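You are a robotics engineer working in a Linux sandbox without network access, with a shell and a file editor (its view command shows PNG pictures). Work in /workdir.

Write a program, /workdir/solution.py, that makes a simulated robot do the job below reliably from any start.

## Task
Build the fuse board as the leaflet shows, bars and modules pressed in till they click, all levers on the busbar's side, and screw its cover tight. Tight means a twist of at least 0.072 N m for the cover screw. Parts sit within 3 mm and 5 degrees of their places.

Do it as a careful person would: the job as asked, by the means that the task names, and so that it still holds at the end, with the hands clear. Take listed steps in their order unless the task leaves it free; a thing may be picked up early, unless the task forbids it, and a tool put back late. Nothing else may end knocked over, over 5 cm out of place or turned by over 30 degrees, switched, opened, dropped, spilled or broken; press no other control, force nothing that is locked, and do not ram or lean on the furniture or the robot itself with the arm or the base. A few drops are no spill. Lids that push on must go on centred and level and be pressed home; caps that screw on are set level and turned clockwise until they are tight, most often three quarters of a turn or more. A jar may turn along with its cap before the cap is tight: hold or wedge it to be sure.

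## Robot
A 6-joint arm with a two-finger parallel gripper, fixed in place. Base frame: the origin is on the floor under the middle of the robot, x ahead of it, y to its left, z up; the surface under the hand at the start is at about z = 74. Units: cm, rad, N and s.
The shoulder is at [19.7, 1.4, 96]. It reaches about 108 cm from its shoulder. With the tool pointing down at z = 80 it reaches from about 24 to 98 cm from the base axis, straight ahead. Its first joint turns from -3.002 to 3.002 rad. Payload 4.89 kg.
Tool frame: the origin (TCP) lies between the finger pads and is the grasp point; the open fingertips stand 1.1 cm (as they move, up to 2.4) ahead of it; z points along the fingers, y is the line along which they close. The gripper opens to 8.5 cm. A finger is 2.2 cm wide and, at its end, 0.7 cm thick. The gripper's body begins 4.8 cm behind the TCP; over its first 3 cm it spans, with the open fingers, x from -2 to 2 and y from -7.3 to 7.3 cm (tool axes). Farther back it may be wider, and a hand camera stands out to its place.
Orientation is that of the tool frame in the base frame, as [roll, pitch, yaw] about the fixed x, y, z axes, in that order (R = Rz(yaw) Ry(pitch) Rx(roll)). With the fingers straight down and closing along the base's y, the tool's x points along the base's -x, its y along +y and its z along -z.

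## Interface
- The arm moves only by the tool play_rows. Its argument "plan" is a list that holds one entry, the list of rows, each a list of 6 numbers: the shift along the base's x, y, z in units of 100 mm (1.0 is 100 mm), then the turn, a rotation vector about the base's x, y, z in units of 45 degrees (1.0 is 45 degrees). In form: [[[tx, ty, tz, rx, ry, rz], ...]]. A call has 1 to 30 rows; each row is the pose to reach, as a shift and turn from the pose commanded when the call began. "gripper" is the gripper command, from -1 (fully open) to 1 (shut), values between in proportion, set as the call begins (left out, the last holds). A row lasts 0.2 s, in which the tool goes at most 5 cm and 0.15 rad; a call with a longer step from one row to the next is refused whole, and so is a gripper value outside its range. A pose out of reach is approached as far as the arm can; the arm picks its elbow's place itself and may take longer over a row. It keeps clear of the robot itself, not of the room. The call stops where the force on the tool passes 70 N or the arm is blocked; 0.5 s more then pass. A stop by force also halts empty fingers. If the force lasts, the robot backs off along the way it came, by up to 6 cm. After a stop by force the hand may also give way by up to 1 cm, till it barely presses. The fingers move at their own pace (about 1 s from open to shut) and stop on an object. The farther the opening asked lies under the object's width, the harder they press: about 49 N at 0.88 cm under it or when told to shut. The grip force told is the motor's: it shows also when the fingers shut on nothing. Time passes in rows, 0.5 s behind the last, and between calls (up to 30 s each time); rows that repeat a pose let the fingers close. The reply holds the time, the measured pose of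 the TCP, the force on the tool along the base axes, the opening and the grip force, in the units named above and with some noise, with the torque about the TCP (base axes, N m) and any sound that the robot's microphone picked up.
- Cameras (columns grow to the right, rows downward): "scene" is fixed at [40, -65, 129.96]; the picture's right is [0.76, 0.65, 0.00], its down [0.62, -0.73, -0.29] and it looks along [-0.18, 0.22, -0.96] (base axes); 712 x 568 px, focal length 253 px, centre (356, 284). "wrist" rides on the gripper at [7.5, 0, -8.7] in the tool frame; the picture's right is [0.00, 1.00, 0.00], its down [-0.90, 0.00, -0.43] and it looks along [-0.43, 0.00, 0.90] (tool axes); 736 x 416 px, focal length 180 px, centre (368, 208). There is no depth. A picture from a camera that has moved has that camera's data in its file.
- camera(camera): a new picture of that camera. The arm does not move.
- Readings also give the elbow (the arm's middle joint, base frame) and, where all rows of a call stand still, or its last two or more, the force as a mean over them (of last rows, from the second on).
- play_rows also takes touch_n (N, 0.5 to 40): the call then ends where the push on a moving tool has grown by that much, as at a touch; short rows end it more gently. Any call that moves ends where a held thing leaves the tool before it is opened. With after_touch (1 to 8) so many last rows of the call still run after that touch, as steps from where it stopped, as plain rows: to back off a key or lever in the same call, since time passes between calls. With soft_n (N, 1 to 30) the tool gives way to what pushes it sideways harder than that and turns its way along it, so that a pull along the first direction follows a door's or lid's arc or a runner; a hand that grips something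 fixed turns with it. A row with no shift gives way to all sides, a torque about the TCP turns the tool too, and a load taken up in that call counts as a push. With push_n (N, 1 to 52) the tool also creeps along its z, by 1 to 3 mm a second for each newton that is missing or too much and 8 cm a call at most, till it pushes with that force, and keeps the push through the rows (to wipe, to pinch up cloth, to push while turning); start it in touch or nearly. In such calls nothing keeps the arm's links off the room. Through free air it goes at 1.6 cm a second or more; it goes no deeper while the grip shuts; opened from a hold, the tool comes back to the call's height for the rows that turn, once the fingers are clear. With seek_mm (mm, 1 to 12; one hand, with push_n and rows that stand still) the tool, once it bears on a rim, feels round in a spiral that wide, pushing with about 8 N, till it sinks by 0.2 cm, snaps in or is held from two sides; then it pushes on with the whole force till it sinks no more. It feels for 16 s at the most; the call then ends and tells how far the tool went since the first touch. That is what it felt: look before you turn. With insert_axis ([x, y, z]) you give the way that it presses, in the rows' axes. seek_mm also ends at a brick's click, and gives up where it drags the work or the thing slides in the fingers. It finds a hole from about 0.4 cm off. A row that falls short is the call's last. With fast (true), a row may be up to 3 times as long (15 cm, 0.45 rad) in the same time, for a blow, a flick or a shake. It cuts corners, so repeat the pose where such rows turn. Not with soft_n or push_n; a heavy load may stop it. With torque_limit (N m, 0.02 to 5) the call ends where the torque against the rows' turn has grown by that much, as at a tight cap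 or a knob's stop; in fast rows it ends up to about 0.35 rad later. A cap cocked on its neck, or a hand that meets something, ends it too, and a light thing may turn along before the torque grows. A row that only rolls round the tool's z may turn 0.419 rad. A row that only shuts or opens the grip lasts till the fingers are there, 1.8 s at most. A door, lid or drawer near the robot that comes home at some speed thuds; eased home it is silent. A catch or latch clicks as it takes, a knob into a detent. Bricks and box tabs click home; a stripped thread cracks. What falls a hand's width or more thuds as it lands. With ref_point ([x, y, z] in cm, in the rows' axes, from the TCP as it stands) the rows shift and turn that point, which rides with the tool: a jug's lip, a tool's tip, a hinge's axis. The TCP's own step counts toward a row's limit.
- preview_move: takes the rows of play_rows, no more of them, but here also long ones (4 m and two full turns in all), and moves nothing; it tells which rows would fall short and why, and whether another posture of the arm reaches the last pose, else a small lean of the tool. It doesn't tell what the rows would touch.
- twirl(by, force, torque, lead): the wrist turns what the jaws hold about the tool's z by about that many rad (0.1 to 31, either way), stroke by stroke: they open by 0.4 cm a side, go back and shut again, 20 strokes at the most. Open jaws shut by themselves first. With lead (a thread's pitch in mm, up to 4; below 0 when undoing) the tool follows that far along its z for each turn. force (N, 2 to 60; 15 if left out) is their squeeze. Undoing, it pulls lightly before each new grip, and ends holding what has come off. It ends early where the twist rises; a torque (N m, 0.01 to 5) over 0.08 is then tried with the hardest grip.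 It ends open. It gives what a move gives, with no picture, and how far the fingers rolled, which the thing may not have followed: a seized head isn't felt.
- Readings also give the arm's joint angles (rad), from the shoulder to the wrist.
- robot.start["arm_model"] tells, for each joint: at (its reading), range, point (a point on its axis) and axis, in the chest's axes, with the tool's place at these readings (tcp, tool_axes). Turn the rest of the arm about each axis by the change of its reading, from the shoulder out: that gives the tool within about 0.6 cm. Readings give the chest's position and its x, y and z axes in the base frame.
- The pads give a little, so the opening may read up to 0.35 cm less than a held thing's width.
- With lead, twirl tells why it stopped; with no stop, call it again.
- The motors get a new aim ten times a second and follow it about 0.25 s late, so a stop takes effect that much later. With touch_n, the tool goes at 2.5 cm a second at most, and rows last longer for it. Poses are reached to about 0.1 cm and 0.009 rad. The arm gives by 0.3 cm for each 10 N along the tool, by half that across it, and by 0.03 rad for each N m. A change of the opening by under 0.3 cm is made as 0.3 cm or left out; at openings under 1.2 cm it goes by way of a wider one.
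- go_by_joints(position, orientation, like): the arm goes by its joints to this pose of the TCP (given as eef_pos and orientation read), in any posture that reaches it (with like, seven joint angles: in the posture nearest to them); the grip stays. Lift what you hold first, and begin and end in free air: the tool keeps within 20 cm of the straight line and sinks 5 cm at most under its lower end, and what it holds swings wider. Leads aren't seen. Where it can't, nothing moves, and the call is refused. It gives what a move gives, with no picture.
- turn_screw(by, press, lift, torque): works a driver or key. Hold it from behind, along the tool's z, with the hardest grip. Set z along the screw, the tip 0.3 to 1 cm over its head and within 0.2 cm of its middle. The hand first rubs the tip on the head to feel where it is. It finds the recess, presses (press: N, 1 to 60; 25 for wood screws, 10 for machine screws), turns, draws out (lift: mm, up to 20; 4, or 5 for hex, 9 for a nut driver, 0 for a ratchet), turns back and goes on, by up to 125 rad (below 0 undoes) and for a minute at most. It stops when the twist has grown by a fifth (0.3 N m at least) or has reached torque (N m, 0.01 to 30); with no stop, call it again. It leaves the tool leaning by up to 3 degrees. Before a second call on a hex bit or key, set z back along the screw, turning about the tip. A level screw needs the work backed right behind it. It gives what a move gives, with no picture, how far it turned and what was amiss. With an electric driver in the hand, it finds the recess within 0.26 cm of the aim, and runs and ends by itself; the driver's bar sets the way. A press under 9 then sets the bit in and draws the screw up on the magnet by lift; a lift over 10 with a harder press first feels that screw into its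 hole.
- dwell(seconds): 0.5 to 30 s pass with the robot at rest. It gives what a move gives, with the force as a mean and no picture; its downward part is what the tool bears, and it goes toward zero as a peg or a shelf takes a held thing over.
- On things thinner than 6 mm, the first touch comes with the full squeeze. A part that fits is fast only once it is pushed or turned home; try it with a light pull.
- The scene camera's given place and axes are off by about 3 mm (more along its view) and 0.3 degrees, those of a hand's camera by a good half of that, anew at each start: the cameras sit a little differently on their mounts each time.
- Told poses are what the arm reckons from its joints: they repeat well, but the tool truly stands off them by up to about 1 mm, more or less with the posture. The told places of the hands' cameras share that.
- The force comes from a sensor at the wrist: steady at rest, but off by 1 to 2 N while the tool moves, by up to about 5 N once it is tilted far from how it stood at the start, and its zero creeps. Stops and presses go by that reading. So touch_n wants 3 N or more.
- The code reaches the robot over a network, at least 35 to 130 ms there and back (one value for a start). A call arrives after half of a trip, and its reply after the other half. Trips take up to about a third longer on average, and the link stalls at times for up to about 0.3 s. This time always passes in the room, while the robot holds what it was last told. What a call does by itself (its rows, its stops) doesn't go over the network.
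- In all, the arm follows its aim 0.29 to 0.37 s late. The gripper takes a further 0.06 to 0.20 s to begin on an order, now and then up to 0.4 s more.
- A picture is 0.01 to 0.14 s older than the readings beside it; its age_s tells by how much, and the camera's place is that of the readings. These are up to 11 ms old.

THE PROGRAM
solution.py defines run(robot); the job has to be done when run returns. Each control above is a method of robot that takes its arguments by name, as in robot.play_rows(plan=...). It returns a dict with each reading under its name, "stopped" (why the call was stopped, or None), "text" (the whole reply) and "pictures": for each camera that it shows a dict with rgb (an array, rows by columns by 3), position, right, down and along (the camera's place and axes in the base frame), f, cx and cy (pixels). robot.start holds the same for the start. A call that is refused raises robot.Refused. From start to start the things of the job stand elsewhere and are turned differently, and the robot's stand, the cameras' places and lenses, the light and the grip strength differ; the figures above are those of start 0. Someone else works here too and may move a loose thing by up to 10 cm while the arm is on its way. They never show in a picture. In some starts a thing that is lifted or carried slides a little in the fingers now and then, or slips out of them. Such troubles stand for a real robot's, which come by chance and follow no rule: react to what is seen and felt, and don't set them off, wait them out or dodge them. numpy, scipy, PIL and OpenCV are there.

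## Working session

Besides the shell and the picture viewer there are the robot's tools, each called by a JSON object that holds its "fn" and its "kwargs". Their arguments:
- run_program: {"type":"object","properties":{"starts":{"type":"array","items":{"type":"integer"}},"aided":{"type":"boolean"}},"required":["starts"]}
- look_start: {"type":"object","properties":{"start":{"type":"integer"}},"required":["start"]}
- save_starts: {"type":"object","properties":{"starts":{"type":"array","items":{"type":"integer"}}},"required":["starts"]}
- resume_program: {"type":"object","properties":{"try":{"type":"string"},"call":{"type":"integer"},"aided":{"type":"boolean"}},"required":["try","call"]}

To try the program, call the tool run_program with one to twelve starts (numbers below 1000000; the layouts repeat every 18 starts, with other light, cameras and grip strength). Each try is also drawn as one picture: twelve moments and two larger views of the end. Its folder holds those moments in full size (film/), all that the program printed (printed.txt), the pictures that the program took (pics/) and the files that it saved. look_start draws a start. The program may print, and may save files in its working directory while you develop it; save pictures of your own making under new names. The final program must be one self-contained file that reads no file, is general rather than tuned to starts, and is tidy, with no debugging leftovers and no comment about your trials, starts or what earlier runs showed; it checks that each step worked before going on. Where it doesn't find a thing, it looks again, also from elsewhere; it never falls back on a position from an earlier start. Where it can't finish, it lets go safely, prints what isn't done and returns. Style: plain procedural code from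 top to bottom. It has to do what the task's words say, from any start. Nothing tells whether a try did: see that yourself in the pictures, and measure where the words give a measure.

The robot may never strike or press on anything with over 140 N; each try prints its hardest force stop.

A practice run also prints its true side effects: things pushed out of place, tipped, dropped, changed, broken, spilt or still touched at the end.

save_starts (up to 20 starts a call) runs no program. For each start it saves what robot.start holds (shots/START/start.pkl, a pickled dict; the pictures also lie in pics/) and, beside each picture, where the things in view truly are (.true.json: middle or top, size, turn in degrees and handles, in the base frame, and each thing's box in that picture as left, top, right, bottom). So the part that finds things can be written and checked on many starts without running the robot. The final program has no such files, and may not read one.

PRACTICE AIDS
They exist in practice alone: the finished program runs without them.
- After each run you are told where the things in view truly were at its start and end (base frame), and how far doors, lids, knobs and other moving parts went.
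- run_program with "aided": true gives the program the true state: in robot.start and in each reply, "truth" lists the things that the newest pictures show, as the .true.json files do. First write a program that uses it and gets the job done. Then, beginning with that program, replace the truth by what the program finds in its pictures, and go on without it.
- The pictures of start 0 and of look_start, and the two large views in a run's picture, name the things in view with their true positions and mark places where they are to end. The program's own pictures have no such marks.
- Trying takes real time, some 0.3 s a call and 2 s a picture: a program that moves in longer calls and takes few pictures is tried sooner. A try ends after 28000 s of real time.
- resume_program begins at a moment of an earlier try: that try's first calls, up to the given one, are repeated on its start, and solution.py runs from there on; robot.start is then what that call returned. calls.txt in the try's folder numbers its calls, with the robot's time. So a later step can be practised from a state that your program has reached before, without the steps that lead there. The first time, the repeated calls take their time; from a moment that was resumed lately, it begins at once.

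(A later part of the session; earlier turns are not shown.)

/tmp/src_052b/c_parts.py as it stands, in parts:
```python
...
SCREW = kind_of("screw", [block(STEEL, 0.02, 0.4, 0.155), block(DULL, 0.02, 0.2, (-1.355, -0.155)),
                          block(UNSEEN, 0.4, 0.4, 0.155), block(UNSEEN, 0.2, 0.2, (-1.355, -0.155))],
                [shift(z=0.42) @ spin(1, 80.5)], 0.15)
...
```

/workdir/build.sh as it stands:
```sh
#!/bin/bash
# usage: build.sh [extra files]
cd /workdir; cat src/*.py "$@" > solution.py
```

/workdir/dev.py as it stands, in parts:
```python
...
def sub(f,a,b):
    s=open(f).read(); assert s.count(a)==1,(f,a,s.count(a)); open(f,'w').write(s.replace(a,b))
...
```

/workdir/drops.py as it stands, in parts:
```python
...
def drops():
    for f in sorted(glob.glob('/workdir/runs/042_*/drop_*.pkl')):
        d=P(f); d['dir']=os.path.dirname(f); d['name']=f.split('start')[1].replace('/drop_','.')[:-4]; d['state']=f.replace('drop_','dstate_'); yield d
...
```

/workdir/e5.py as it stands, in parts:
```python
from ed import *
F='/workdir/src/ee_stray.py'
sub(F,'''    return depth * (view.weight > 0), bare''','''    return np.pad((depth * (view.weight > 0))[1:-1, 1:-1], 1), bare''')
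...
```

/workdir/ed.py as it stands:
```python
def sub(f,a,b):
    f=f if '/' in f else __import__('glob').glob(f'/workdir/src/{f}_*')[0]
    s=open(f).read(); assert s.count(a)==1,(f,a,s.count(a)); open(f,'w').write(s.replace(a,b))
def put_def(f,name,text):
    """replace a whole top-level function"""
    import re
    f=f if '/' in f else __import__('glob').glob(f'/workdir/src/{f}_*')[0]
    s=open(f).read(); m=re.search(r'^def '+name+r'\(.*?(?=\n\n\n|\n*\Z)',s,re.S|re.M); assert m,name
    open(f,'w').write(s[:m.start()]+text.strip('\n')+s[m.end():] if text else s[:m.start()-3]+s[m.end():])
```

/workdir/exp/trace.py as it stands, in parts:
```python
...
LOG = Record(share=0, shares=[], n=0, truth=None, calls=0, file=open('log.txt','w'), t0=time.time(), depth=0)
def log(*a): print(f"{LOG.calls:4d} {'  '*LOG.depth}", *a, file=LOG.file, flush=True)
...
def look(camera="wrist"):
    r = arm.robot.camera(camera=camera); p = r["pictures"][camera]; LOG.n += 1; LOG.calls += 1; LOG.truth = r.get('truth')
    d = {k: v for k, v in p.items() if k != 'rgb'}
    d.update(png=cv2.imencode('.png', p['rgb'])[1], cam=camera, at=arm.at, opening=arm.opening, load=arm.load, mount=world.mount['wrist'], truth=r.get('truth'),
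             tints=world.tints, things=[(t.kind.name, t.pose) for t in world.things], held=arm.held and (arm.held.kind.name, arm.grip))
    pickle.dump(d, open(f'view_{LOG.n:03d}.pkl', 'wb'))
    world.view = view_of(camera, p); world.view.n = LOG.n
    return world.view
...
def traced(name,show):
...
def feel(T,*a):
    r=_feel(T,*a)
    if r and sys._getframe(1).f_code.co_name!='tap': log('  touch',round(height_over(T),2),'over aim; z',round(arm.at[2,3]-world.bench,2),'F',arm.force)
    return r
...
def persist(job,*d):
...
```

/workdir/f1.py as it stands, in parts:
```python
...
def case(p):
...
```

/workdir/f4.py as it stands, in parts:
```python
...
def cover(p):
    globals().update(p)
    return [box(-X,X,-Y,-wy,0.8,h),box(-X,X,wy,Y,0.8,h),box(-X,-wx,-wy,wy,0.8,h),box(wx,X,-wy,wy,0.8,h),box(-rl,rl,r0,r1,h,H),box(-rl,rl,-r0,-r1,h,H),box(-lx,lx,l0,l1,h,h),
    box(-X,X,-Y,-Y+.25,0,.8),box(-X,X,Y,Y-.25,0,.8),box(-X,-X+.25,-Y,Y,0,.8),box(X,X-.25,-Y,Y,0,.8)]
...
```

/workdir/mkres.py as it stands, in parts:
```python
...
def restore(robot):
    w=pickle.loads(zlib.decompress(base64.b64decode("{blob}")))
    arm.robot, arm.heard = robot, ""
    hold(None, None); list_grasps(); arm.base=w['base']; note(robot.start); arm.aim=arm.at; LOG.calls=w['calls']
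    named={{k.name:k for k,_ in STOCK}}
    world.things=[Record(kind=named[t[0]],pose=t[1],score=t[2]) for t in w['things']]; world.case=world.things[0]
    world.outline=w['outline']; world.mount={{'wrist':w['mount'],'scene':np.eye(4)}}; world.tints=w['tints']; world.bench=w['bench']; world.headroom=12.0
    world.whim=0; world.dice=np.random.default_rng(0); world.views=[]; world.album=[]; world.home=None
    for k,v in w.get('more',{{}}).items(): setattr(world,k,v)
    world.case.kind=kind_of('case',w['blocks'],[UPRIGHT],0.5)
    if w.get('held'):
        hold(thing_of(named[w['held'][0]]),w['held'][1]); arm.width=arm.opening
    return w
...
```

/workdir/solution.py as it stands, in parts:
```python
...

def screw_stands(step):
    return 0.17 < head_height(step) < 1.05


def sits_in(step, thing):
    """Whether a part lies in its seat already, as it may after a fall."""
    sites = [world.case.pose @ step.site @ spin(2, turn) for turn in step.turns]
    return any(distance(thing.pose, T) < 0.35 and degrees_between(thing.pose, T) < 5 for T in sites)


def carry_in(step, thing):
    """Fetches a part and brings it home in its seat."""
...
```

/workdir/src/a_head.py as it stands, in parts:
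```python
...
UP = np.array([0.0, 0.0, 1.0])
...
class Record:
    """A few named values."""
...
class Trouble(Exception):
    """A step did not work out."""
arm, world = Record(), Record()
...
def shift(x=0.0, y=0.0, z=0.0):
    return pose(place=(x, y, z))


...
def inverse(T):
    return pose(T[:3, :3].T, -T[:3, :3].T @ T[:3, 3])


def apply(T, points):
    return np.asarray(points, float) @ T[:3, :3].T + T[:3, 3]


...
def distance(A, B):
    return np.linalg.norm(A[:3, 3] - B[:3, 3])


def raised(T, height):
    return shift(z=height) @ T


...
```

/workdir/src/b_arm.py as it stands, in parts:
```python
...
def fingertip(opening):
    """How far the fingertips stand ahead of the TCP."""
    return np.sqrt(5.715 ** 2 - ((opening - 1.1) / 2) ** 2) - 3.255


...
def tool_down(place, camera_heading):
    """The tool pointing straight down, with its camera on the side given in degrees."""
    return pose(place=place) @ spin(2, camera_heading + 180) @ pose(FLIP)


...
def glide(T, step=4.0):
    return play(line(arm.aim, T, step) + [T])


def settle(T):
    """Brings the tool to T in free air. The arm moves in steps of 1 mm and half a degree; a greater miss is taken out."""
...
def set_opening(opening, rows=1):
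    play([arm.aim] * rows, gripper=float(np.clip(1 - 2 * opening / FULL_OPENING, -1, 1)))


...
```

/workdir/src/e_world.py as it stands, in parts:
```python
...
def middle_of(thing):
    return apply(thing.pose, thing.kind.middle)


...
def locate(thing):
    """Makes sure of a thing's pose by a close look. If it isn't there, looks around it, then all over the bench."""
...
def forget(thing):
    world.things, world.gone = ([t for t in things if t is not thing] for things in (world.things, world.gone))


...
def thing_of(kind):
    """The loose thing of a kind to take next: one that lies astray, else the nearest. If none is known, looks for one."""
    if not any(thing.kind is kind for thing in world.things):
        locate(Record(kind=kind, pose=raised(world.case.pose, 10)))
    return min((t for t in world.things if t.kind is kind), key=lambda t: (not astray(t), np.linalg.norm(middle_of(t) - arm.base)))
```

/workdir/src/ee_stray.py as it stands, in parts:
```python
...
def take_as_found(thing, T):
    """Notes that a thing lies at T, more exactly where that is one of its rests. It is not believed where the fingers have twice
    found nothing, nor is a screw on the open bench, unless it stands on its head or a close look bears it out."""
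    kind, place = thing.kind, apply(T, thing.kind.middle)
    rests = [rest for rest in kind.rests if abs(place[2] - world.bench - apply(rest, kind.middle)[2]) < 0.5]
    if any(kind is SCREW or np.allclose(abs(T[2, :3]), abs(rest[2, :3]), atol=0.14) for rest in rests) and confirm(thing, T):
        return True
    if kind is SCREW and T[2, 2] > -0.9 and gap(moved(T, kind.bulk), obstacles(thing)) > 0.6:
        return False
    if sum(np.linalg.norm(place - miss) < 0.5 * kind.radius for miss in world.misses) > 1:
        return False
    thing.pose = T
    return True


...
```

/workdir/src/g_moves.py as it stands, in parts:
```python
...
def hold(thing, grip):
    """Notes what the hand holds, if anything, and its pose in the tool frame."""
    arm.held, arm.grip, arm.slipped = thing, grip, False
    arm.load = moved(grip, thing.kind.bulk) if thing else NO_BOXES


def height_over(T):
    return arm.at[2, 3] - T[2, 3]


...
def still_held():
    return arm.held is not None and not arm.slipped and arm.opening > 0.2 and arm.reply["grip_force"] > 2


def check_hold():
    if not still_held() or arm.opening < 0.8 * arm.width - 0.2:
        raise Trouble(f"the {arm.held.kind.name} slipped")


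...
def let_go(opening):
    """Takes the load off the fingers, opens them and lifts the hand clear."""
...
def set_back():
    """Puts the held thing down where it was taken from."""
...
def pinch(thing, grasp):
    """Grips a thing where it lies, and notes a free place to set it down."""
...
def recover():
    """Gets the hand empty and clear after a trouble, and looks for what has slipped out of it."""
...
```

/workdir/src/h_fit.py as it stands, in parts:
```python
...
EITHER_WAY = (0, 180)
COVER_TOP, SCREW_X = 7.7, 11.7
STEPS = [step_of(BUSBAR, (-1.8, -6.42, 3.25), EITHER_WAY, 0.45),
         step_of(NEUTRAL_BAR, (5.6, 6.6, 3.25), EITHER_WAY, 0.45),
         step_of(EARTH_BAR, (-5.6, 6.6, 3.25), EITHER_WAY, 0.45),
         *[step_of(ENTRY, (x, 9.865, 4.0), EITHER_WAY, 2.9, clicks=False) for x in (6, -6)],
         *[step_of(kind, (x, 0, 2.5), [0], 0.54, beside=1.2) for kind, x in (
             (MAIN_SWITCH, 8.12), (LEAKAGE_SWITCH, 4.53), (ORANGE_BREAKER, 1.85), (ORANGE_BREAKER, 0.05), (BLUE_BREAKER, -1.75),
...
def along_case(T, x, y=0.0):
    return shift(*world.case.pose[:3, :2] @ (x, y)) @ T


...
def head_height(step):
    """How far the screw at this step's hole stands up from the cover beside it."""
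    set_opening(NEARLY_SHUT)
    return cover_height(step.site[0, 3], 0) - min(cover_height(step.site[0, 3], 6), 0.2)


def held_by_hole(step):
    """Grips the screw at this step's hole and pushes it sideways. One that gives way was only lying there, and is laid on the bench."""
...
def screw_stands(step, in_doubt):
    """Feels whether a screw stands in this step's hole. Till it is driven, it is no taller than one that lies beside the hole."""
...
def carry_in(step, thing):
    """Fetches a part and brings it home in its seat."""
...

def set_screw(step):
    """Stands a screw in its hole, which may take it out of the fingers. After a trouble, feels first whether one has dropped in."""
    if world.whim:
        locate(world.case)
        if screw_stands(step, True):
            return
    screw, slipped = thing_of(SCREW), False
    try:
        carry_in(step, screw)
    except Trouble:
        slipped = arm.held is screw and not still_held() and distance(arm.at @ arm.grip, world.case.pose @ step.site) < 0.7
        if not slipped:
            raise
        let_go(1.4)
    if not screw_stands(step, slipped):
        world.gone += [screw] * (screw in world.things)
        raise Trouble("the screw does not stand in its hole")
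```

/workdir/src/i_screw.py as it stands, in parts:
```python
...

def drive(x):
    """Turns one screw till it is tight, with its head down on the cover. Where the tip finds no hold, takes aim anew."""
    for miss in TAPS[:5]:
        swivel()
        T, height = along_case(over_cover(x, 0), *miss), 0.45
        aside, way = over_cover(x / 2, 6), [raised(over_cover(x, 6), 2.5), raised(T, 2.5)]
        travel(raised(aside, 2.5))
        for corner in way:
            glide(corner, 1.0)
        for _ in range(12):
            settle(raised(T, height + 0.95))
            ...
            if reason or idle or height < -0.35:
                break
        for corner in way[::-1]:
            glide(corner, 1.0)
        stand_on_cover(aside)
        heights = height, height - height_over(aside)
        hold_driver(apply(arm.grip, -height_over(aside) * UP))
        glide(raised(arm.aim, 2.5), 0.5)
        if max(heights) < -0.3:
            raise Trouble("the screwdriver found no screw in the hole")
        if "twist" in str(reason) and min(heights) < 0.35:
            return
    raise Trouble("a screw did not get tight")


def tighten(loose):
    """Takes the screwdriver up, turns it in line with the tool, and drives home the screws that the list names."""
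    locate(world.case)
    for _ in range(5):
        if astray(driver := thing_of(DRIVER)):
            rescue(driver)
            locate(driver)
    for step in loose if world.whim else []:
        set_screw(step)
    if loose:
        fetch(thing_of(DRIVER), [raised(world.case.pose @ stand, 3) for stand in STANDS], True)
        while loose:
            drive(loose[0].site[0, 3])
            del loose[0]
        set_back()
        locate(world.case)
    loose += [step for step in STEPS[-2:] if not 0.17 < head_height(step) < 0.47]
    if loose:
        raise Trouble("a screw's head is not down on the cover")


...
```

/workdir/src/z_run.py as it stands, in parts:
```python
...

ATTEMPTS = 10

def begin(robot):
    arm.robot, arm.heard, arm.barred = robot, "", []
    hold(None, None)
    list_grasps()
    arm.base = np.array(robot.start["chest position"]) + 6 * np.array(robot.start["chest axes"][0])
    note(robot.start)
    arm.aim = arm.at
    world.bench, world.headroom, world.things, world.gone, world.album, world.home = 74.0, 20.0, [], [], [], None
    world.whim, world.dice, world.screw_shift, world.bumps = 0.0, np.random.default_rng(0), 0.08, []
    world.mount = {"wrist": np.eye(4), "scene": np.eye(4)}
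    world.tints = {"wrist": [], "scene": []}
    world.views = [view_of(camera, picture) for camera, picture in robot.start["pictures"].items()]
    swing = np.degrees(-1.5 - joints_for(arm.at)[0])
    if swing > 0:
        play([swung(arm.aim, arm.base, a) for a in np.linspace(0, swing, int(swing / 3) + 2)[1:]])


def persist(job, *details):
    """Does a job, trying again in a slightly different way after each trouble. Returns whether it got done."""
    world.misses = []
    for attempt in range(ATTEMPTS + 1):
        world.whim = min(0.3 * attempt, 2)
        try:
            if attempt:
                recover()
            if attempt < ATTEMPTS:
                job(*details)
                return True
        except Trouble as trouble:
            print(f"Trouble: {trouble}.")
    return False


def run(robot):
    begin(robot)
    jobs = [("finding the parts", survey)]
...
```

```bash
cd /workdir && sed -i "s/world.whim=0; world.dice/world.whim=0; world.bumps=[]; world.misses=[]; world.gone=[]; arm.barred=[]; world.screw_shift=0.08; world.smears=np.zeros((200,120),np.float32); world.dice/; s/world.case.kind=kind_of('case',w\['blocks'\],\[UPRIGHT\],0.5)/world.case.kind=kind_of('case',[(UNSEEN if c==15 and not any(k==16 for k,_ in w['blocks']) else c,b) for c,b in w['blocks']],[UPRIGHT],0.5)/" mkres.py && python mkres.py runs/056_start181/state_1085.pkl && cat > exp/s7.py <<'EOF'

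traced('held_by_hole',lambda r,s: f"{r}"); traced('screw_stands',lambda r,s,d: f"{r} doubt {d}")
def truth_now(tag):
    look('scene'); C=inverse(world.case.pose)
    log(tag,[(q['name'],apply(C,q['centre']).round(2).tolist(),q.get('tilt')) for q in LOG.truth if q['name'].endswith('screw') or 'screw ' in q['name'] or 'case' in q['name']])
_seat=seat
def seat(step,T):
    if LOG.drops:
        d=LOG.drops.pop(0); S=along_case(T,*d); settle(raised(S,height_over(T))); feel(raised(S,1.2)); feel(raised(S,-0.3),3,0.05)
        h,g=arm.held,arm.grip; hold(None,None); set_opening(1.5,3); hold(h,g); arm.slipped=True; log('INJECT',d); check_hold()
    _seat(step,T)
def run(robot):
    restore(robot); LOG.drops=[]
    persist(picture_case); truth_now('start')
    world.whim=0.3; LOG.verbose=1
    try: log('TEST lying',screw_stands(STEPS[-2],True))
    except Trouble as e: log('TEST trouble',e); recover()
    LOG.verbose=0; truth_now('after')
    persist(picture_case); LOG.drops=[(0,0.5)]; persist(set_screw,STEPS[-2]); truth_now('one')
    world.whim=0.3; LOG.verbose=1; log('TEST standing',screw_stands(STEPS[-2],True)); LOG.verbose=0; truth_now('tested')
    persist(picture_case); LOG.drops=[(0.45,-0.2),(-0.4,0.3)]; persist(set_screw,STEPS[-1]); truth_now('two')
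    world.whim=0.9; log('TEST standing',screw_stands(STEPS[-1],True)); truth_now('tested')
    persist(picture_case); persist(tighten,STEPS[-2:])
    world.whim=0.3; log('TEST tight',held_by_hole(STEPS[-1])); truth_now('tested')
    persist(put_back)
EOF
./build.sh exp/trace.py exp/res.py exp/s7.py && python -c "import solution" && rm -f log.txt
```

```text
(no output)
```

{"fn": "resume_program", "kwargs": {"try": "056_start181", "call": 1085, "aided": true}}

```text
start 181: the program crashed; ended at 2276 s after 30 calls; force stops 0; side effects: fb cover is still touched; fb screw0 is still touched; picture: runs/057_start181/film.png
truly, at the start (base frame, cm): fuse board case middle [58.8, -36.4, 77.7], turned 145.0 degrees; cable entry middle [35.0, -38.7, 75.7], turned -136.0 degrees; cable entry middle [55.2, -12.2, 75.7], turned -150.0 degrees; fuse board cover middle [87.3, -13.1, 75.3], turned -135.0 degrees; earth bar middle [31.3, -51.2, 74.6], turned -152.0 degrees; neutral bar middle [39.8, -80.7, 74.6], turned -142.0 degrees; busbar middle [35.7, -26.0, 74.6], turned -124.0 degrees; main switch middle [38.8, -45.6, 77.9], turned -145.0 degrees; earth leakage switch middle [53.7, -72.1, 75.8], turned 77.0 degrees; orange lever breaker middle [29.3, -62.2, 77.9], turned -119.0 degrees; orange lever breaker middle [48.0, -54.1, 77.9], turned -135.0 degrees; blue lever breaker middle [40.4, -57.2, 77.9], turned -134.0 degrees; blue lever breaker middle [26.7, -68.4, 77.9], turned -147.0 degrees; green lever breaker middle [40.2, -63.5, 77.9], turned -121.0 degrees; green lever breaker middle [28.6, -41.7, 77.9], turned -132.0 degrees; blanking module middle [64.8, -10.6, 74.9], turned -136.0 degrees
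truly, at the end (base frame, cm): fuse board case middle [58.8, -36.4, 77.7], turned 145.0 degrees; cable entry middle [48.1, -40.9, 79.7], turned -35.0 degrees; cable entry middle [57.9, -47.9, 79.7], turned 145.0 degrees; fuse board cover middle [58.7, -36.3, 81.9], turned 145.0 degrees; main switch middle [52.2, -31.7, 80.4], turned 145.0 degrees; earth leakage switch middle [55.1, -33.8, 80.4], turned 145.0 degrees; orange lever breaker middle [57.3, -35.3, 80.4], turned 145.0 degrees; orange lever breaker middle [58.8, -36.4, 80.4], turned 144.0 degrees; blue lever breaker middle [60.2, -37.4, 80.4], turned 145.0 degrees; blue lever breaker middle [61.7, -38.4, 80.4], turned 145.0 degrees; green lever breaker middle [64.6, -40.5, 80.4], turned 145.0 degrees; green lever breaker middle [63.2, -39.5, 80.4], turned 145.0 degrees; blanking module middle [66.1, -41.6, 80.0], turned 144.0 degrees; cover screw middle [49.5, -29.9, 82.0], turned -134.0 degrees; yellow screwdriver middle [77.8, -1.2, 75.5], turned -136.0 degrees; fuse board leaflet middle [82.1, -58.0, 87.3], turned -133.0 degrees
Traceback (most recent call last):
  File "solution.py", line 2413, in run
    try: log('TEST lying',screw_stands(STEPS[-2],True))
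                          ~~~~~~~~~~~~^^^^^^^^^^^^^^^^
  File "solution.py", line 2308, in g
    try: r=f(*a,**k)
           ~^^^^^^^^
  File "solution.py", line 1989, in screw_stands
    return height < (0.42 if in_doubt else 1.05) or held_by_hole(step)
                                                    ~~~~~~~~~~~~^^^^^^
  File "solution.py", line 2308, in g
    try: r=f(*a,**k)
           ~^^^^^^^^
  File "solution.py", line 1970, in held_by_hole
    pinch(screw, Record(tool=T, width=0.8, opening=opening))
    ~~~~~^^^^^^^^^^^^^^^^^^^^^^^^^^^^^^^^^^^^^^^^^^^^^^^^^^^
  File "solution.py", line 2310, in g
    LOG.depth-=1; s=show(r,*a,**k)
                    ~~~~^^^^^^^^^^
  File "solution.py", line 2379, in <lambda>
    traced('pinch',lambda r,t,g: f"{t.kind.name} cost {g.cost:.1f} open {g.opening:.1f} lean {np.degrees(np.arccos(-g.tool[2,2])):.0f} h {height_over(g.tool):.2f} w {arm.opening}")
                                                       ^^^^^^
AttributeError: 'Record' object has no attribute 'cost'
```

```bash
cd /workdir && sed -i "s/cost {g.cost:.1f} open {g.opening/cost {getattr(g,'cost',0):.1f} open {g.opening/" exp/trace.py && ./build.sh exp/trace.py exp/res.py exp/s7.py
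```

```text
(no output)
```

{"fn": "resume_program", "kwargs": {"try": "056_start181", "call": 1085, "aided": true}}

```text
start 181: the program crashed; ended at 9013 s after 2576 calls; force stops 0; side effects: none; picture: runs/058_start181/film.png
truly, at the start (base frame, cm): fuse board case middle [58.8, -36.4, 77.7], turned 145.0 degrees; cable entry middle [35.0, -38.7, 75.7], turned -136.0 degrees; cable entry middle [55.2, -12.2, 75.7], turned -150.0 degrees; fuse board cover middle [87.3, -13.1, 75.3], turned -135.0 degrees; earth bar middle [31.3, -51.2, 74.6], turned -152.0 degrees; neutral bar middle [39.8, -80.7, 74.6], turned -142.0 degrees; busbar middle [35.7, -26.0, 74.6], turned -124.0 degrees; main switch middle [38.8, -45.6, 77.9], turned -145.0 degrees; earth leakage switch middle [53.7, -72.1, 75.8], turned 77.0 degrees; orange lever breaker middle [29.3, -62.2, 77.9], turned -119.0 degrees; orange lever breaker middle [48.0, -54.1, 77.9], turned -135.0 degrees; blue lever breaker middle [40.4, -57.2, 77.9], turned -134.0 degrees; blue lever breaker middle [26.7, -68.4, 77.9], turned -147.0 degrees; green lever breaker middle [40.2, -63.5, 77.9], turned -121.0 degrees; green lever breaker middle [28.6, -41.7, 77.9], turned -132.0 degrees; blanking module middle [64.8, -10.6, 74.9], turned -136.0 degrees
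truly, at the end (base frame, cm): fuse board case middle [58.7, -36.4, 77.7], turned 145.0 degrees; cable entry middle [48.1, -41.0, 79.7], turned -36.0 degrees; cable entry middle [57.8, -48.0, 79.7], turned 145.0 degrees; fuse board cover middle [58.7, -36.4, 81.9], turned 144.0 degrees; main switch middle [52.1, -31.7, 80.4], turned 145.0 degrees; earth leakage switch middle [55.1, -33.8, 80.4], turned 145.0 degrees; orange lever breaker middle [57.3, -35.4, 80.4], turned 145.0 degrees; orange lever breaker middle [58.7, -36.4, 80.4], turned 144.0 degrees; blue lever breaker middle [60.2, -37.5, 80.4], turned 145.0 degrees; blue lever breaker middle [61.7, -38.5, 80.4], turned 145.0 degrees; green lever breaker middle [64.6, -40.6, 80.4], turned 145.0 degrees; green lever breaker middle [63.1, -39.6, 80.4], turned 145.0 degrees; blanking module middle [66.1, -41.7, 80.0], turned 144.0 degrees; cover screw middle [40.8, -55.7, 74.8], turned 136.0 degrees; fuse board leaflet middle [82.1, -58.0, 87.3], turned -133.0 degrees; yellow screwdriver middle [77.8, -1.2, 75.5], turned -136.0 degrees
truly, parts that move: washer 35 drawer slides from 0 (shut) to 117 (open) mm: 0 at the start, 0 to 0 on the way, 0 at the end
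Trouble: the screw does not stand in its hole.
Trouble: the fingers missed the screw.
Trouble: the fingers missed the screw.
Trouble: the screw was not found.
Trouble: the fingers missed the screw.
Trouble: the fingers missed the screw.
Trouble: the fingers missed the screw.
Trouble: the fingers missed the screw.
Trouble: the fingers missed the screw.
Trouble: the screw was not found.
gave up (debug)
gave up (debug)
Traceback (most recent call last):
  File "solution.py", line 2421, in run
    world.whim=0.3; log('TEST tight',held_by_hole(STEPS[-1])); truth_now('tested')
                                     ~~~~~~~~~~~~^^^^^^^^^^^
  File "solution.py", line 2308, in g
    try: r=f(*a,**k)
           ~^^^^^^^^
  File "solution.py", line 1970, in held_by_hole
    pinch(screw, Record(tool=T, width=0.8, opening=opening))
    ~~~~~^^^^^^^^^^^^^^^^^^^^^^^^^^^^^^^^^^^^^^^^^^^^^^^^^^^
  File "solution.py", line 2308, in g
    try: r=f(*a,**k)
           ~^^^^^^^^
  File "solution.py", line 1760, in pinch
    raise Trouble(f"the fingers missed the {thing.kind.name}")
<run_path>.Trouble: the fingers missed the screw
```

```bash
cd /workdir; ./lg 058_start181 1085 1400 200 | grep -v " album \|refit\| grip " | head -110
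```

```text
1096 start [('fuse board case', [-0.16, 0.01, 3.7], 0), ('cover screw', [11.43, 0.22, 7.9], 62)]
1097 . [ 58.1 -33.32 95.56] F [ 0.78 2.55 -0.43] w 0.4 None []
1098 . [ 49.09 -29.6 86.15] F [ 1. 1.8 -1.1] w 0.4 None []
1099 . [ 49.09 -29.6 86.15] F [ 0.97 1.85 -1.43] w 0.4 None []
1100 . [ 49.13 -29.66 85.07] F [ 0.9 1.8 -0.6] w 0.4 stopped in row 18: the force on the tool changed by as much as was asked; the commanded pose now lies on the row's line, as far along as the tool g
1100 touch 1.32 over aim; z 11.07 F [ 0.9 1.8 -0.6]
1101 . [ 49.08 -29.64 86.09] F [ 1.2 1.1 -1.4] w 0.4 None []
1102 . [ 49.03 -29.6 88.48] F [ 0.4 0.6 -2.8] w 0.4 None []
1103 . [ 45.65 -34.55 86.08] F [ 1.1 1.3 -1.3] w 0.4 None []
1104 . [ 45.65 -34.54 86.1 ] F [ 1.07 1.21 -1.49] w 0.4 None []
1105 . [ 45.66 -34.53 84.11] F [ 0.9 1.4 -1. ] w 0.12 stopped in row 29: the force on the tool changed by as much as was asked; the commanded pose now lies on the row's line, as far along as the tool 
1105 touch 0.36 over aim; z 10.11 F [ 0.9 1.4 -1. ]
1106 . [ 45.64 -34.49 86.1 ] F [ 1.2 1.4 -1.4] w 0.4 None []
1107 . [ 45.63 -34.49 88.43] F [ 1.3 0.9 -1.3] w 0.4 None []
1107 head_height 0.96
1108 . [ 45.63 -34.49 88.43] F [ 1.28 1. -1.41] w 3.87 None []
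1109 . [ 49.09 -29.64 88.22] F [ 0.62 1.45 -1.72] w 3.87 None []
1110 . [ 49.08 -29.65 88.22] F [ 0.1 0.9 -1.6] w 3.87 None []
1111 . [ 49.14 -29.56 88.22] F [ 0.4 1.2 -1.3] w 3.87 None []
1112 . [ 49.09 -29.56 86.97] F [ 1.6 1.1 -1.6] w 3.87 None []
1113 . [ 49.11 -29.56 86.97] F [ 1.39 0.99 -1.4 ] w 3.87 None []
1114 . [ 49.07 -29.54 84.01] F [ 1. 1.5 -1.2] w 3.87 None []
1115 . [ 49.07 -29.51 83.95] F [ 0.7 1.4 -1.2] w 3.87 stopped in row 3: the force on the tool changed by as much as was asked; the commanded pose now lies on the row's line, as far along as the tool g
1115 touch 0.76 over aim; z 9.95 F [ 0.7 1.4 -1.2]
1116 . [ 49.07 -29.51 83.95] F [ 0.5 1.5 -1.2] w 3.87 None []
1117 . [ 49.11 -29.57 84.08] F [0.3 0.83 1.57] w 0.96 None []
1117 pinch screw cost 0.0 open 3.9 lean 0 h 0.09 w 0.96
1118 . [ 49.1 -29.53 84.28] F [ 0.8 0.9 -1. ] w 0.96 None []
1119 . [ 48.89 -29.84 84.27] F [ 0.8 1.5 -2.1] w 0.96 stopped in row 7: the force on the tool changed by as much as was asked; the commanded pose now lies on the row's line, as far along as the tool g
1119 touch -0.01 over aim; z 10.27 F [ 0.8 1.5 -2.1]
1120 . [ 49.1 -29.54 84.32] F [-0.9 -0.5 0. ] w 0.96 None []
1121 . [ 49.11 -29.54 84.32] F [-0.46 -0.27 -0.73] w 0.96 None []
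1122 . [ 49.1 -29.54 84.32] F [ 0.31 0.93 -1.35] w 3.87 None []
1123 . [ 49.11 -29.53 86.26] F [ 0.6 1.7 -1.9] w 3.87 None []
1124 . [ 49.1 -29.52 88.31] F [ 0.9 1.5 -2.5] w 3.87 None []
1124 held_by_hole True
1124 screw_stands True doubt True
1124 TEST lying True
1125 after [('fuse board case', [-0.16, 0.01, 3.7], 0), ('cover screw', [11.3, -0.11, 7.9], 65)]
1136 confirm screw True view 11 [88.49 10.68 74.42] yaw 64.0 up [-0.99 0. 0.17] err [-0.07 -0.05 -0.08] tyaw -115.0 tilt 77
1136 plan screw last False w 0.8 back [-0.99 -0. 0.17] open 2.4/2.4 to [ 40.7 -56.52 74.42] yaw -120.0 up [-0.99 0. 0.17] q [-1.2 0.7 1.7 2.4 1.6 0.9]
1145 touch 0.29 over aim; z 2.39 F [ 1.4 1.3 -0.2]
1156 touch 0.52 over aim; z 2.42 F [ 0.9 1.6 -1.6]
1163 confirm screw True view 14 [ 40.67 -56.55 74.42] yaw -116.0 up [-0.99 0. 0.17] err [0.02 0.08 0.02] tyaw 11.0 tilt 78
1163 plan screw last True w 0.8 back [-0.28 -0. 0.96] open 2.4/1.4 to [ 49.11 -29.56 82.7 ] yaw 24.8 up [0. 0. 1.] q [-1. 0.3 2.2 2.5 1.3 -1.5]
1172 touch 0.3 over aim; z 2.01 F [ 1.3 -0.4 -0.4]
1182 touch 0.64 over aim; z 11.02 F [ 1.6 0.9 -1.1]
1183 INJECT (0, 0.5)
1192 touch 1.94 over aim; z 11.69 F [ 1.2 1.6 -1.5]
1197 touch 0.38 over aim; z 10.13 F [ 1.3 1.5 -2. ]
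1199 head_height 1.56
1206 touch 0.77 over aim; z 9.99 F [ 1.6 1. -0.6]
1208 pinch screw cost 0.0 open 3.6 lean 0 h 0.10 w 0.92
1210 touch 0.07 over aim; z 10.36 F [ 0.7 2.1 -1.2]
1215 held_by_hole True
1215 screw_stands True doubt True
1215 set_screw DONE screw t 2485 real 203 cpu 14 mem 492
1216 one [('fuse board case', [-0.16, 0.05, 3.7], 0), ('cover screw', [11.3, -0.05, 7.9], 66), ('cover screw', [12.89, -0.4, 8.0], 78)]
1217 . [ 49.2 -29.53 88.33] F [ 1. 1.5 -2.21] w 0.4 None []
1218 . [ 49.2 -29.5 86.14] F [ 1.4 1.2 -0.9] w 0.4 None []
1219 . [ 49.2 -29.49 86.18] F [ 1.31 1.13 -1.09] w 0.4 None []
1220 . [ 49.2 -29.57 84.94] F [ 1.2 0.9 -0.9] w 0.4 stopped in row 20: the force on the tool changed by as much as was asked; the commanded pose now lies on the row's line, as far along as the tool go
1220 touch 1.19 over aim; z 10.94 F [ 1.2 0.9 -0.9]
1221 . [ 49.25 -29.46 86.16] F [ 1.1 0.5 -2.1] w 0.4 None []
1222 . [ 49.24 -29.45 88.42] F [ 1.1 1.2 -2.2] w 0.4 None []
1223 . [ 45.71 -34.41 86.12] F [ 1.1 1.4 -1.5] w 0.4 None []
1224 . [ 45.71 -34.41 86.15] F [ 0.95 1.62 -1.76] w 0.4 None []
1225 . [ 45.76 -34.42 84.12] F [ 1.2 2.1 -1.7] w 0.36 stopped in row 29: the force on the tool changed by as much as was asked; the commanded pose now lies on the row's line, as far along as the tool 
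1225 touch 0.37 over aim; z 10.12 F [ 1.2 2.1 -1.7]
1226 . [ 45.73 -34.38 86.09] F [ 1.1 0.9 -2.2] w 0.36 None []
1227 . [ 45.7 -34.37 88.45] F [ 1. 0.9 -2. ] w 0.36 None []
1227 head_height 0.82
1228 . [ 45.7 -34.37 88.44] F [ 1.04 1.24 -1.91] w 3.96 None []
1229 . [ 49.24 -29.5 88.24] F [ 0.95 1.49 -2.03] w 3.96 None []
1230 . [ 49.24 -29.51 88.24] F [ 0.4 0.9 -2.1] w 3.96 None []
1231 . [ 49.11 -29.52 88.24] F [ 0.5 1.1 -2.1] w 3.96 None []
1232 . [ 49.09 -29.48 86.94] F [ 0.9 1.6 -2. ] w 3.96 None []
1233 . [ 49.1 -29.49 86.94] F [ 0.99 1.58 -1.89] w 3.96 None []
1234 . [ 49.11 -29.55 84.03] F [ 1.1 1.1 -2. ] w 3.96 None []
1235 . [ 49.13 -29.53 83.94] F [ 1.4 1.6 -2.1] w 3.96 stopped in row 3: the force on the tool changed by as much as was asked; the commanded pose now lies on the row's line, as far along as the tool g
1235 touch 0.75 over aim; z 9.94 F [ 1.4 1.6 -2.1]
1236 . [ 49.12 -29.53 83.95] F [ 1.2 1.7 -1.9] w 3.96 None []
1237 . [ 49.17 -29.52 84.1 ] F [1.35 0.96 0.82] w 0.92 None []
1237 pinch screw cost 0.0 open 3.9 lean 0 h 0.11 w 0.92
1238 . [ 49.17 -29.51 84.26] F [ 1.2 0.9 -1.6] w 0.92 None []
1239 . [ 48.92 -29.9 84.3 ] F [ 0.7 1.6 -1.6] w 0.92 stopped in row 8: the force on the tool changed by as much as was asked; the commanded pose now lies on the row's line, as far along as the tool go
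1239 touch 0.03 over aim; z 10.3 F [ 0.7 1.6 -1.6]
1240 . [ 49.18 -29.47 84.31] F [ 0.8 0.4 -0.8] w 0.92 None []
1241 . [ 49.18 -29.47 84.31] F [ 0.86 0.52 -0.79] w 0.92 None []
1242 . [ 49.2 -29.46 84.26] F [ 0.85 0.55 -0.73] w 3.87 None []
1243 . [ 49.17 -29.43 86.31] F [ 1.2 1. -1.9] w 3.87 None []
1244 . [ 49.2 -29.44 88.29] F [ 0.9 1.2 -2.3] w 3.87 None []
1244 held_by_hole True
1244 screw_stands True doubt True
1244 TEST standing True
1245 tested [('fuse board case', [-0.16, 0.05, 3.7], 0), ('cover screw', [11.25, 0.03, 7.9], 66), ('cover screw', [20.82, -0.18, 0.3], 78)]
1263 any 1 screw case 4 score 0.00 [13.5 11.7 1.3] tilt 90 err [-8.6 -8.37 -6.64] tyaw -103.0 tilt 66
1269 confirm screw True view 29 [ 41.27 -23.84 74.42] yaw 144.0 up [-0.99 0. 0.17] err [-0.05 -0.09 0.02] tyaw 64.0 tilt 78
1269 find_again screw True astray False [20.8 -0.3 0.3] tilt 80
1271 confirm screw True view 30 [ 41.25 -23.81 74.42] yaw 144.0 up [-0.99 0. 0.17] err [-0.07 -0.06 0.02] tyaw 64.0 tilt 78
1271 plan screw last False w 0.8 back [-0.99 0. 0.17] open 2.4/2.4 to [ 40.58 -56.43 74.42] yaw -135.0 up [-0.99 0. 0.17] q [-1.2 0.7 1.7 2.4 1.6 -2. ]
1280 touch 0.3 over aim; z 2.4 F [ 0.5 1.1 -1.9]
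1288 touch 0.53 over aim; z 2.43 F [ 1.6 1.8 -1.2]
1295 confirm screw True view 33 [ 40.57 -56.39 74.42] yaw -136.0 up [-0.99 0. 0.17] err [-0. 0.02 0.02] tyaw 146.0 tilt 78
1295 plan screw last True w 0.8 back [-0.28 -0. 0.96] open 2.4/1.4 to [ 68.25 -43.05 82.7 ] yaw -155.0 up [0. 0. 1.] q [-0.7 0.9 1.1 1.8 1.8 2. ]
1304 touch 0.31 over aim; z 2.02 F [ 2. 0.4 -0.1]
1312 touch 0.72 over aim; z 11.1 F [ 0.3 1.2 -1.4]
1313 INJECT (0.45, -0.2)
1323 touch 1.94 over aim; z 11.69 F [ 1.4 1.2 -1.1]
1328 touch 0.36 over aim; z 10.11 F [ 1.2 1.5 -1.2]
```

```bash
cd /workdir && ./lg 058_start181 1323 1800 190 | grep -v " album \|refit\| grip \|^[0-9]* \. \| plan \|confirm screw False" | head -70
```

```text
1323 touch 1.94 over aim; z 11.69 F [ 1.4 1.2 -1.1]
1328 touch 0.36 over aim; z 10.11 F [ 1.2 1.5 -1.2]
1330 head_height 1.58
1337 touch 0.77 over aim; z 9.99 F [ 1.5 0.8 -0.7]
1339 pinch screw cost 0.0 open 3.6 lean 0 h 0.10 w 0.88
1347 touch 0.61 over aim; z 2.43 F [ 0.7 1.6 -1.2]
1352 held_by_hole False
1352 screw_stands False doubt True
1352 set_screw TROUBLE the screw does not stand in its hole
1353 recover done
1359 touch 0.34 over aim; z 10.09 F [ 1.3 1.9 -0.9]
1365 touch 0.35 over aim; z 10.1 F [ 1.3 0. -1.1]
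1367 head_height -0.01
1367 screw_stands False doubt True
1389 any 2 screw bench 4 score 0.42 [ 9.2 16. 0.2] tilt 78 err [ 1.14 11.58 -0.57] tyaw 136.0 tilt 0
1391 any 3 screw bench 4 score 0.34 [ 3.6 26.2 1.1] tilt 7 err [-0.09 -0.05 0.35] tyaw 136.0 tilt 0
1391 any 4 screw bench 4 score 0.11 [11.4 14.4 0.2] tilt 69 err [ 0.25 14.07 -0.56] tyaw 136.0 tilt 0
1400 any 5 screw case 4 score 0.19 [ 3.5 26.1 0.9] tilt 23 err [ -8.68 -25.94 -6.95] tyaw -104.0 tilt 66
1400 any 6 screw case 4 score 0.05 [ 3.6 24.3 2.6] tilt 25 err [ -7.75 -24.36 -5.27] tyaw -104.0 tilt 66
1531 seek_everywhere screw False
1540 any 7 screw bench 4 score 0.47 [ -4.1 -20.5 0.2] tilt 76 err [ -4. -20.7 -1.32] tyaw -136.0 tilt 0
1542 any 8 screw bench 4 score 0.44 [ -8.6 -26.2 0.4] tilt 102 err [ 2.9 -18.63 -1.14] tyaw -136.0 tilt 0
1544 any 9 screw bench 4 score 0.40 [-11.1 -41.5 0.7] tilt 145 err [13.73 -7.52 -0.85] tyaw -136.0 tilt 0
1546 any 10 screw bench 4 score 0.40 [ -6.5 -23.2 0.1] tilt 77 err [ -0.43 -19.86 -1.36] tyaw -136.0 tilt 0
1552 any 11 screw bench 2 score 0.43 [-11.3 -41.5 0.5] tilt 103 err [13.93 -7.59 -1. ] tyaw -136.0 tilt 0
1554 any 12 screw bench 2 score 0.45 [-18.3 -40.8 0.7] tilt 129 err [ 19.24 -12.18 -0.78] tyaw -136.0 tilt 0
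1556 any 13 screw bench 2 score 0.45 [-14.4 -40.8 0.5] tilt 43 err [ 16.07 -10.02 -1.02] tyaw -136.0 tilt 0
1558 any 14 screw bench 2 score 0.36 [-21.5 -38.8 0.6] tilt 147 err [ 20.78 -15.71 -0.87] tyaw -136.0 tilt 0
1569 any 15 screw bench 4 score 0.44 [ 9.3 15.9 0.3] tilt 78 
1571 any 16 screw bench 4 score 0.33 [ 3.4 26.2 0.6] tilt 9 err [-0.01 -0.16 -0.17] tyaw 136.0 tilt 0
1573 any 17 screw bench 4 score 0.14 [11.5 14.3 0.1] tilt 82 err [ 0.26 14.26 -0.7 ] tyaw 136.0 tilt 0
1575 any 18 screw bench 4 score 0.12 [ 9.1 16.3 2.6] tilt 71 err [ 1.08 11.23 1.79] tyaw 136.0 tilt 0
1584 any 19 screw bench 4 score 0.44 [ 11.6 -36.7 0.1] tilt 78 err [-4.02 -3.83 -0.49] tyaw -135.0 tilt 0
1586 any 20 screw bench 4 score 0.37 [ 7.6 -30.8 0.2] tilt 89 err [-7.67 -5.5 -1.29] tyaw -136.0 tilt 0
1588 find_again screw True astray True [ 7.6 -30.8 0.2] tilt 89
1595 touch 0.78 over aim; z 2.4 F [ 2. 1.7 -1.7]
1599 pinch TROUBLE the fingers missed the screw
1599 rescue TROUBLE the fingers missed the screw
1599 set_screw TROUBLE the fingers missed the screw
1616 any 21 screw bench 4 score 0.45 [ -4. -20.5 0.2] tilt 86 err [ -4.12 -20.63 -1.33] tyaw -136.0 tilt 0
1618 any 22 screw bench 4 score 0.38 [ -8.3 -26. 0.2] tilt 77 err [ 2.53 -18.62 -1.3 ] tyaw -136.0 tilt 0
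1620 any 23 screw bench 4 score 0.40 [ 11.7 -36.6 0.2] tilt 71 err [-4.08 -3.88 -0.39] tyaw -135.0 tilt 0
1622 any 24 screw bench 4 score 0.33 [ 7.7 -30.9 0.1] tilt 86 err [-7.76 -5.41 -1.35] tyaw -136.0 tilt 0
1624 find_again screw True astray True [ 7.7 -30.9 0.1] tilt 86
1624 recover done
1631 touch 0.36 over aim; z 10.11 F [ 1.5 1.7 -2.3]
1636 touch 0.35 over aim; z 10.1 F [ 1.3 1.4 -2. ]
1638 head_height 0.01
1638 screw_stands False doubt True
1652 any 25 screw bench 4 score 0.40 [ -4. -20.6 0.2] tilt 87 err [ -4. -20.62 -1.31] tyaw -136.0 tilt 0
1654 any 26 screw bench 4 score 0.43 [ 11.7 -36.7 0.2] tilt 73 err [-4.06 -3.73 -0.42] tyaw -135.0 tilt 0
1656 any 27 screw bench 4 score 0.34 [ -8.2 -26. 0.2] tilt 78 err [ 2.48 -18.57 -1.26] tyaw -136.0 tilt 0
1658 any 28 screw bench 4 score 0.35 [ 7.7 -30.8 0.1] tilt 82 err [-7.76 -5.52 -1.37] tyaw -136.0 tilt 0
1660 find_again screw True astray True [ 7.7 -30.8 0.1] tilt 82
1667 touch 0.77 over aim; z 2.63 F [ 1.5 -0.1 -2.9]
1671 pinch TROUBLE the fingers missed the screw
1671 rescue TROUBLE the fingers missed the screw
1671 set_screw TROUBLE the fingers missed the screw
1688 any 29 screw bench 4 score 0.44 [ -8.6 -26.3 0.1] tilt 81 err [ 2.99 -18.59 -1.36] tyaw -136.0 tilt 0
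1690 any 30 screw bench 4 score 0.47 [ -4.1 -20.6 0.2] tilt 86 err [ -4. -20.65 -1.28] tyaw -136.0 tilt 0
1692 any 31 screw bench 4 score 0.37 [ 11.8 -36.7 0.2] tilt 74 err [-4.14 -3.79 -0.38] tyaw -135.0 tilt 0
1694 any 32 screw bench 4 score 0.33 [ 7.8 -30.8 0.2] tilt 87 err [-7.83 -5.46 -1.34] tyaw -136.0 tilt 0
1705 any 33 screw case 4 score 0.17 [ 3.6 26.2 0.8] tilt 10 err [ -8.8 -25.97 -7.13] tyaw -104.0 tilt 66
1707 any 34 screw case 4 score 0.01 [12. 11.9 0.6] tilt 80 err [ 1.2 16.46 -0.19] tyaw 136.0 tilt 0
```

```bash
cd /workdir && cat > e3.py <<'EOF'
from ed import *
put_def('h','held_by_hole','''
def take_out(step):
    """Pulls lightly at the screw by this step's hole, and lays it on the bench if it comes. Returns whether it did."""
    screw, opening = Record(kind=SCREW, pose=world.case.pose @ raised(step.site, -0.3)), 3.6 + world.whim
    place = world.case.pose @ shift(step.site[0, 3], 0, COVER_TOP)
    T = min((place @ tool_down(fingertip(opening) * UP, turn) for turn in EITHER_WAY), key=strain)
    pinch(screw, Record(tool=T, width=0.8, opening=opening))
    start = raised(arm.aim, fingertip(0.8) - fingertip(opening))
    glide(start)
    if feel(raised(start, 1.5), 4, 0.1):
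        glide(start, 0.3)
        let_go(opening)
        return False
    world.things.append(screw)
    set_back()
    return True
''')
put_def('h','screw_stands','''
def screw_stands(step):
    """Feels whether a screw stands in this step's hole. Till it is driven, it is no taller than one that has fallen over;
    so a loose one that was not felt to go in is taken out."""
    height, hole = head_height(step), apply(world.case.pose, step.site[:3, 3])
    if height < 0.17:
        return False
    for screw in [t for t in world.things if t.kind is SCREW and np.linalg.norm(middle_of(t) - hole) < 2]:
        forget(screw)
    return height < (1.05 if step in world.seated else 0.42) or not take_out(step)
''')
put_def('h','set_screw','''
def set_screw(step):
    """Stands a screw in its hole, which may take it out of the fingers. After a trouble, feels first whether one is there."""
    if world.whim:
        locate(world.case)
        if screw_stands(step):
            return
    screw = thing_of(SCREW)
    world.seated.discard(step)
    try:
        carry_in(step, screw)
        world.seated.add(step)
    except Trouble:
        if arm.held is not screw or still_held() or distance(arm.at @ arm.grip, world.case.pose @ step.site) > 0.7:
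            raise
        let_go(1.4)
    if not screw_stands(step):
        world.gone += [screw] * (screw in world.things)
        raise Trouble("the screw does not stand in its hole")
''')
sub('i','''def drive(x):
    """Turns one screw till it is tight, with its head down on the cover. Where the tip finds no hold, takes aim anew."""
''','''def drive(step):
    """Turns one screw till it is tight, with its head down on the cover. Where the tip finds no hold, takes aim anew."""
    x = step.site[0, 3]
''')
sub('i','''        if max(heights) < -0.3:
''','''        if max(heights) < -0.3:
            world.seated.discard(step)
''')
sub('i',"drive(loose[0].site[0, 3])","drive(loose[0])")
f='/workdir/src/ee_stray.py'
sub(f,"unless it stands on its head or a close look","unless it stands on end or a close look")
sub(f,"if kind is SCREW and T[2, 2] > -0.9 and","if kind is SCREW and abs(T[2, 2]) < 0.9 and")
sub('z',"world.whim, world.dice, world.screw_shift, world.bumps = 0.0, np.random.default_rng(0), 0.08, []","world.whim, world.dice, world.screw_shift, world.bumps, world.seated = 0.0, np.random.default_rng(0), 0.08, [], set()")
put_def('z','persist','''
def persist(job, *details):
    """Does a job, trying again in a slightly different way after each trouble. Returns whether it got done."""
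    world.misses, vain_searches = [], 0
    for attempt in range(ATTEMPTS + 1):
        world.whim = min(0.3 * attempt, 2)
        try:
            if attempt:
                recover()
            if attempt == ATTEMPTS or vain_searches == SEARCHES:
                break
            job(*details)
            return True
        except Trouble as trouble:
            print(f"Trouble: {trouble}.")
            vain_searches += "not found" in str(trouble)
    return False
''')
sub('z',"ATTEMPTS = 10","ATTEMPTS, SEARCHES = 10, 4")
EOF
python e3.py; sed -i 's/^world.bumps=\[\];/world.seated=set(); world.bumps=[];/' dev.py; sed -i "s/world.bumps=\[\]; world.misses/world.bumps=[]; world.seated=set(); world.misses/" mkres.py; python mkres.py runs/056_start181/state_1085.pkl
cat > exp/s7.py <<'EOF'

traced('take_out',lambda r,s: f"{r}"); traced('screw_stands',lambda r,s: f"{r} seated {s in world.seated}")
def truth_now(tag):
    look('scene'); C=inverse(world.case.pose)
    log(tag,[(q['name'],apply(C,q['centre']).round(2).tolist(),q.get('tilt')) for q in LOG.truth if q['name'].endswith('screw') or 'screw ' in q['name'] or 'case' in q['name']])
def seek_everywhere(thing):
    truth_now('LOST'); raise SystemExit
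_play=play
def play(*a,**k):
    if time.time()-LOG.t0>1250: raise SystemExit
    return _play(*a,**k)
def run(robot):
  try:
    restore(robot)
    persist(picture_case); truth_now('start')
    world.whim=0.3
    try: log('TEST lying',screw_stands(STEPS[-2]))
    except Trouble as e: log('TEST trouble',e); recover()
    truth_now('after')
    persist(set_screw,STEPS[-2]); truth_now('one')
    world.whim=0; world.seated.clear()
    try: log('TEST standing',screw_stands(STEPS[-2]))
    except Trouble as e: log('TEST trouble',e); recover()
    truth_now('tested')
    persist(set_screw,STEPS[-2]); truth_now('one')
    persist(picture_case); persist(set_screw,STEPS[-1]); truth_now('two')
    persist(picture_case); persist(tighten,STEPS[-2:])
    world.whim=0.3; log('TEST tight',take_out(STEPS[-1])); truth_now('tested')
  except (SystemExit,Trouble) as e: print('ended',repr(e))
EOF
./build.sh exp/trace.py exp/res.py exp/s7.py && python -c "import solution" && rm -f log.txt
```

```text
(no output)
```

{"fn": "resume_program", "kwargs": {"try": "056_start181", "call": 1085, "aided": true}}

```text
start 181: the program ran to its end; ended at 3788 s after 507 calls; force stops 0; side effects: none; picture: runs/059_start181/film.png
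truly, at the start (base frame, cm): fuse board case middle [58.8, -36.4, 77.7], turned 145.0 degrees; cable entry middle [35.0, -38.7, 75.7], turned -136.0 degrees; cable entry middle [55.2, -12.2, 75.7], turned -150.0 degrees; fuse board cover middle [87.3, -13.1, 75.3], turned -135.0 degrees; earth bar middle [31.3, -51.2, 74.6], turned -152.0 degrees; neutral bar middle [39.8, -80.7, 74.6], turned -142.0 degrees; busbar middle [35.7, -26.0, 74.6], turned -124.0 degrees; main switch middle [38.8, -45.6, 77.9], turned -145.0 degrees; earth leakage switch middle [53.7, -72.1, 75.8], turned 77.0 degrees; orange lever breaker middle [29.3, -62.2, 77.9], turned -119.0 degrees; orange lever breaker middle [48.0, -54.1, 77.9], turned -135.0 degrees; blue lever breaker middle [40.4, -57.2, 77.9], turned -134.0 degrees; blue lever breaker middle [26.7, -68.4, 77.9], turned -147.0 degrees; green lever breaker middle [40.2, -63.5, 77.9], turned -121.0 degrees; green lever breaker middle [28.6, -41.7, 77.9], turned -132.0 degrees; blanking module middle [64.8, -10.6, 74.9], turned -136.0 degrees
truly, at the end (base frame, cm): fuse board case middle [58.8, -36.4, 77.7], turned 145.0 degrees; cable entry middle [48.1, -41.0, 79.7], turned -35.0 degrees; cable entry middle [57.9, -47.9, 79.7], turned 145.0 degrees; fuse board cover middle [58.7, -36.3, 81.9], turned 145.0 degrees; main switch middle [52.1, -31.7, 80.4], turned 145.0 degrees; earth leakage switch middle [55.1, -33.8, 80.4], turned 145.0 degrees; orange lever breaker middle [57.3, -35.4, 80.4], turned 145.0 degrees; orange lever breaker middle [58.8, -36.4, 80.4], turned 145.0 degrees; blue lever breaker middle [60.2, -37.4, 80.4], turned 145.0 degrees; blue lever breaker middle [61.7, -38.5, 80.4], turned 145.0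 degrees; green lever breaker middle [64.6, -40.5, 80.4], turned 145.0 degrees; green lever breaker middle [63.2, -39.5, 80.4], turned 145.0 degrees; blanking module middle [66.1, -41.6, 80.0], turned 145.0 degrees; cover screw middle [68.3, -43.1, 81.3], turned -29.0 degrees; fuse board leaflet middle [82.1, -58.0, 87.3], turned -133.0 degrees; yellow screwdriver middle [80.7, -8.9, 75.5], turned 74.0 degrees
```

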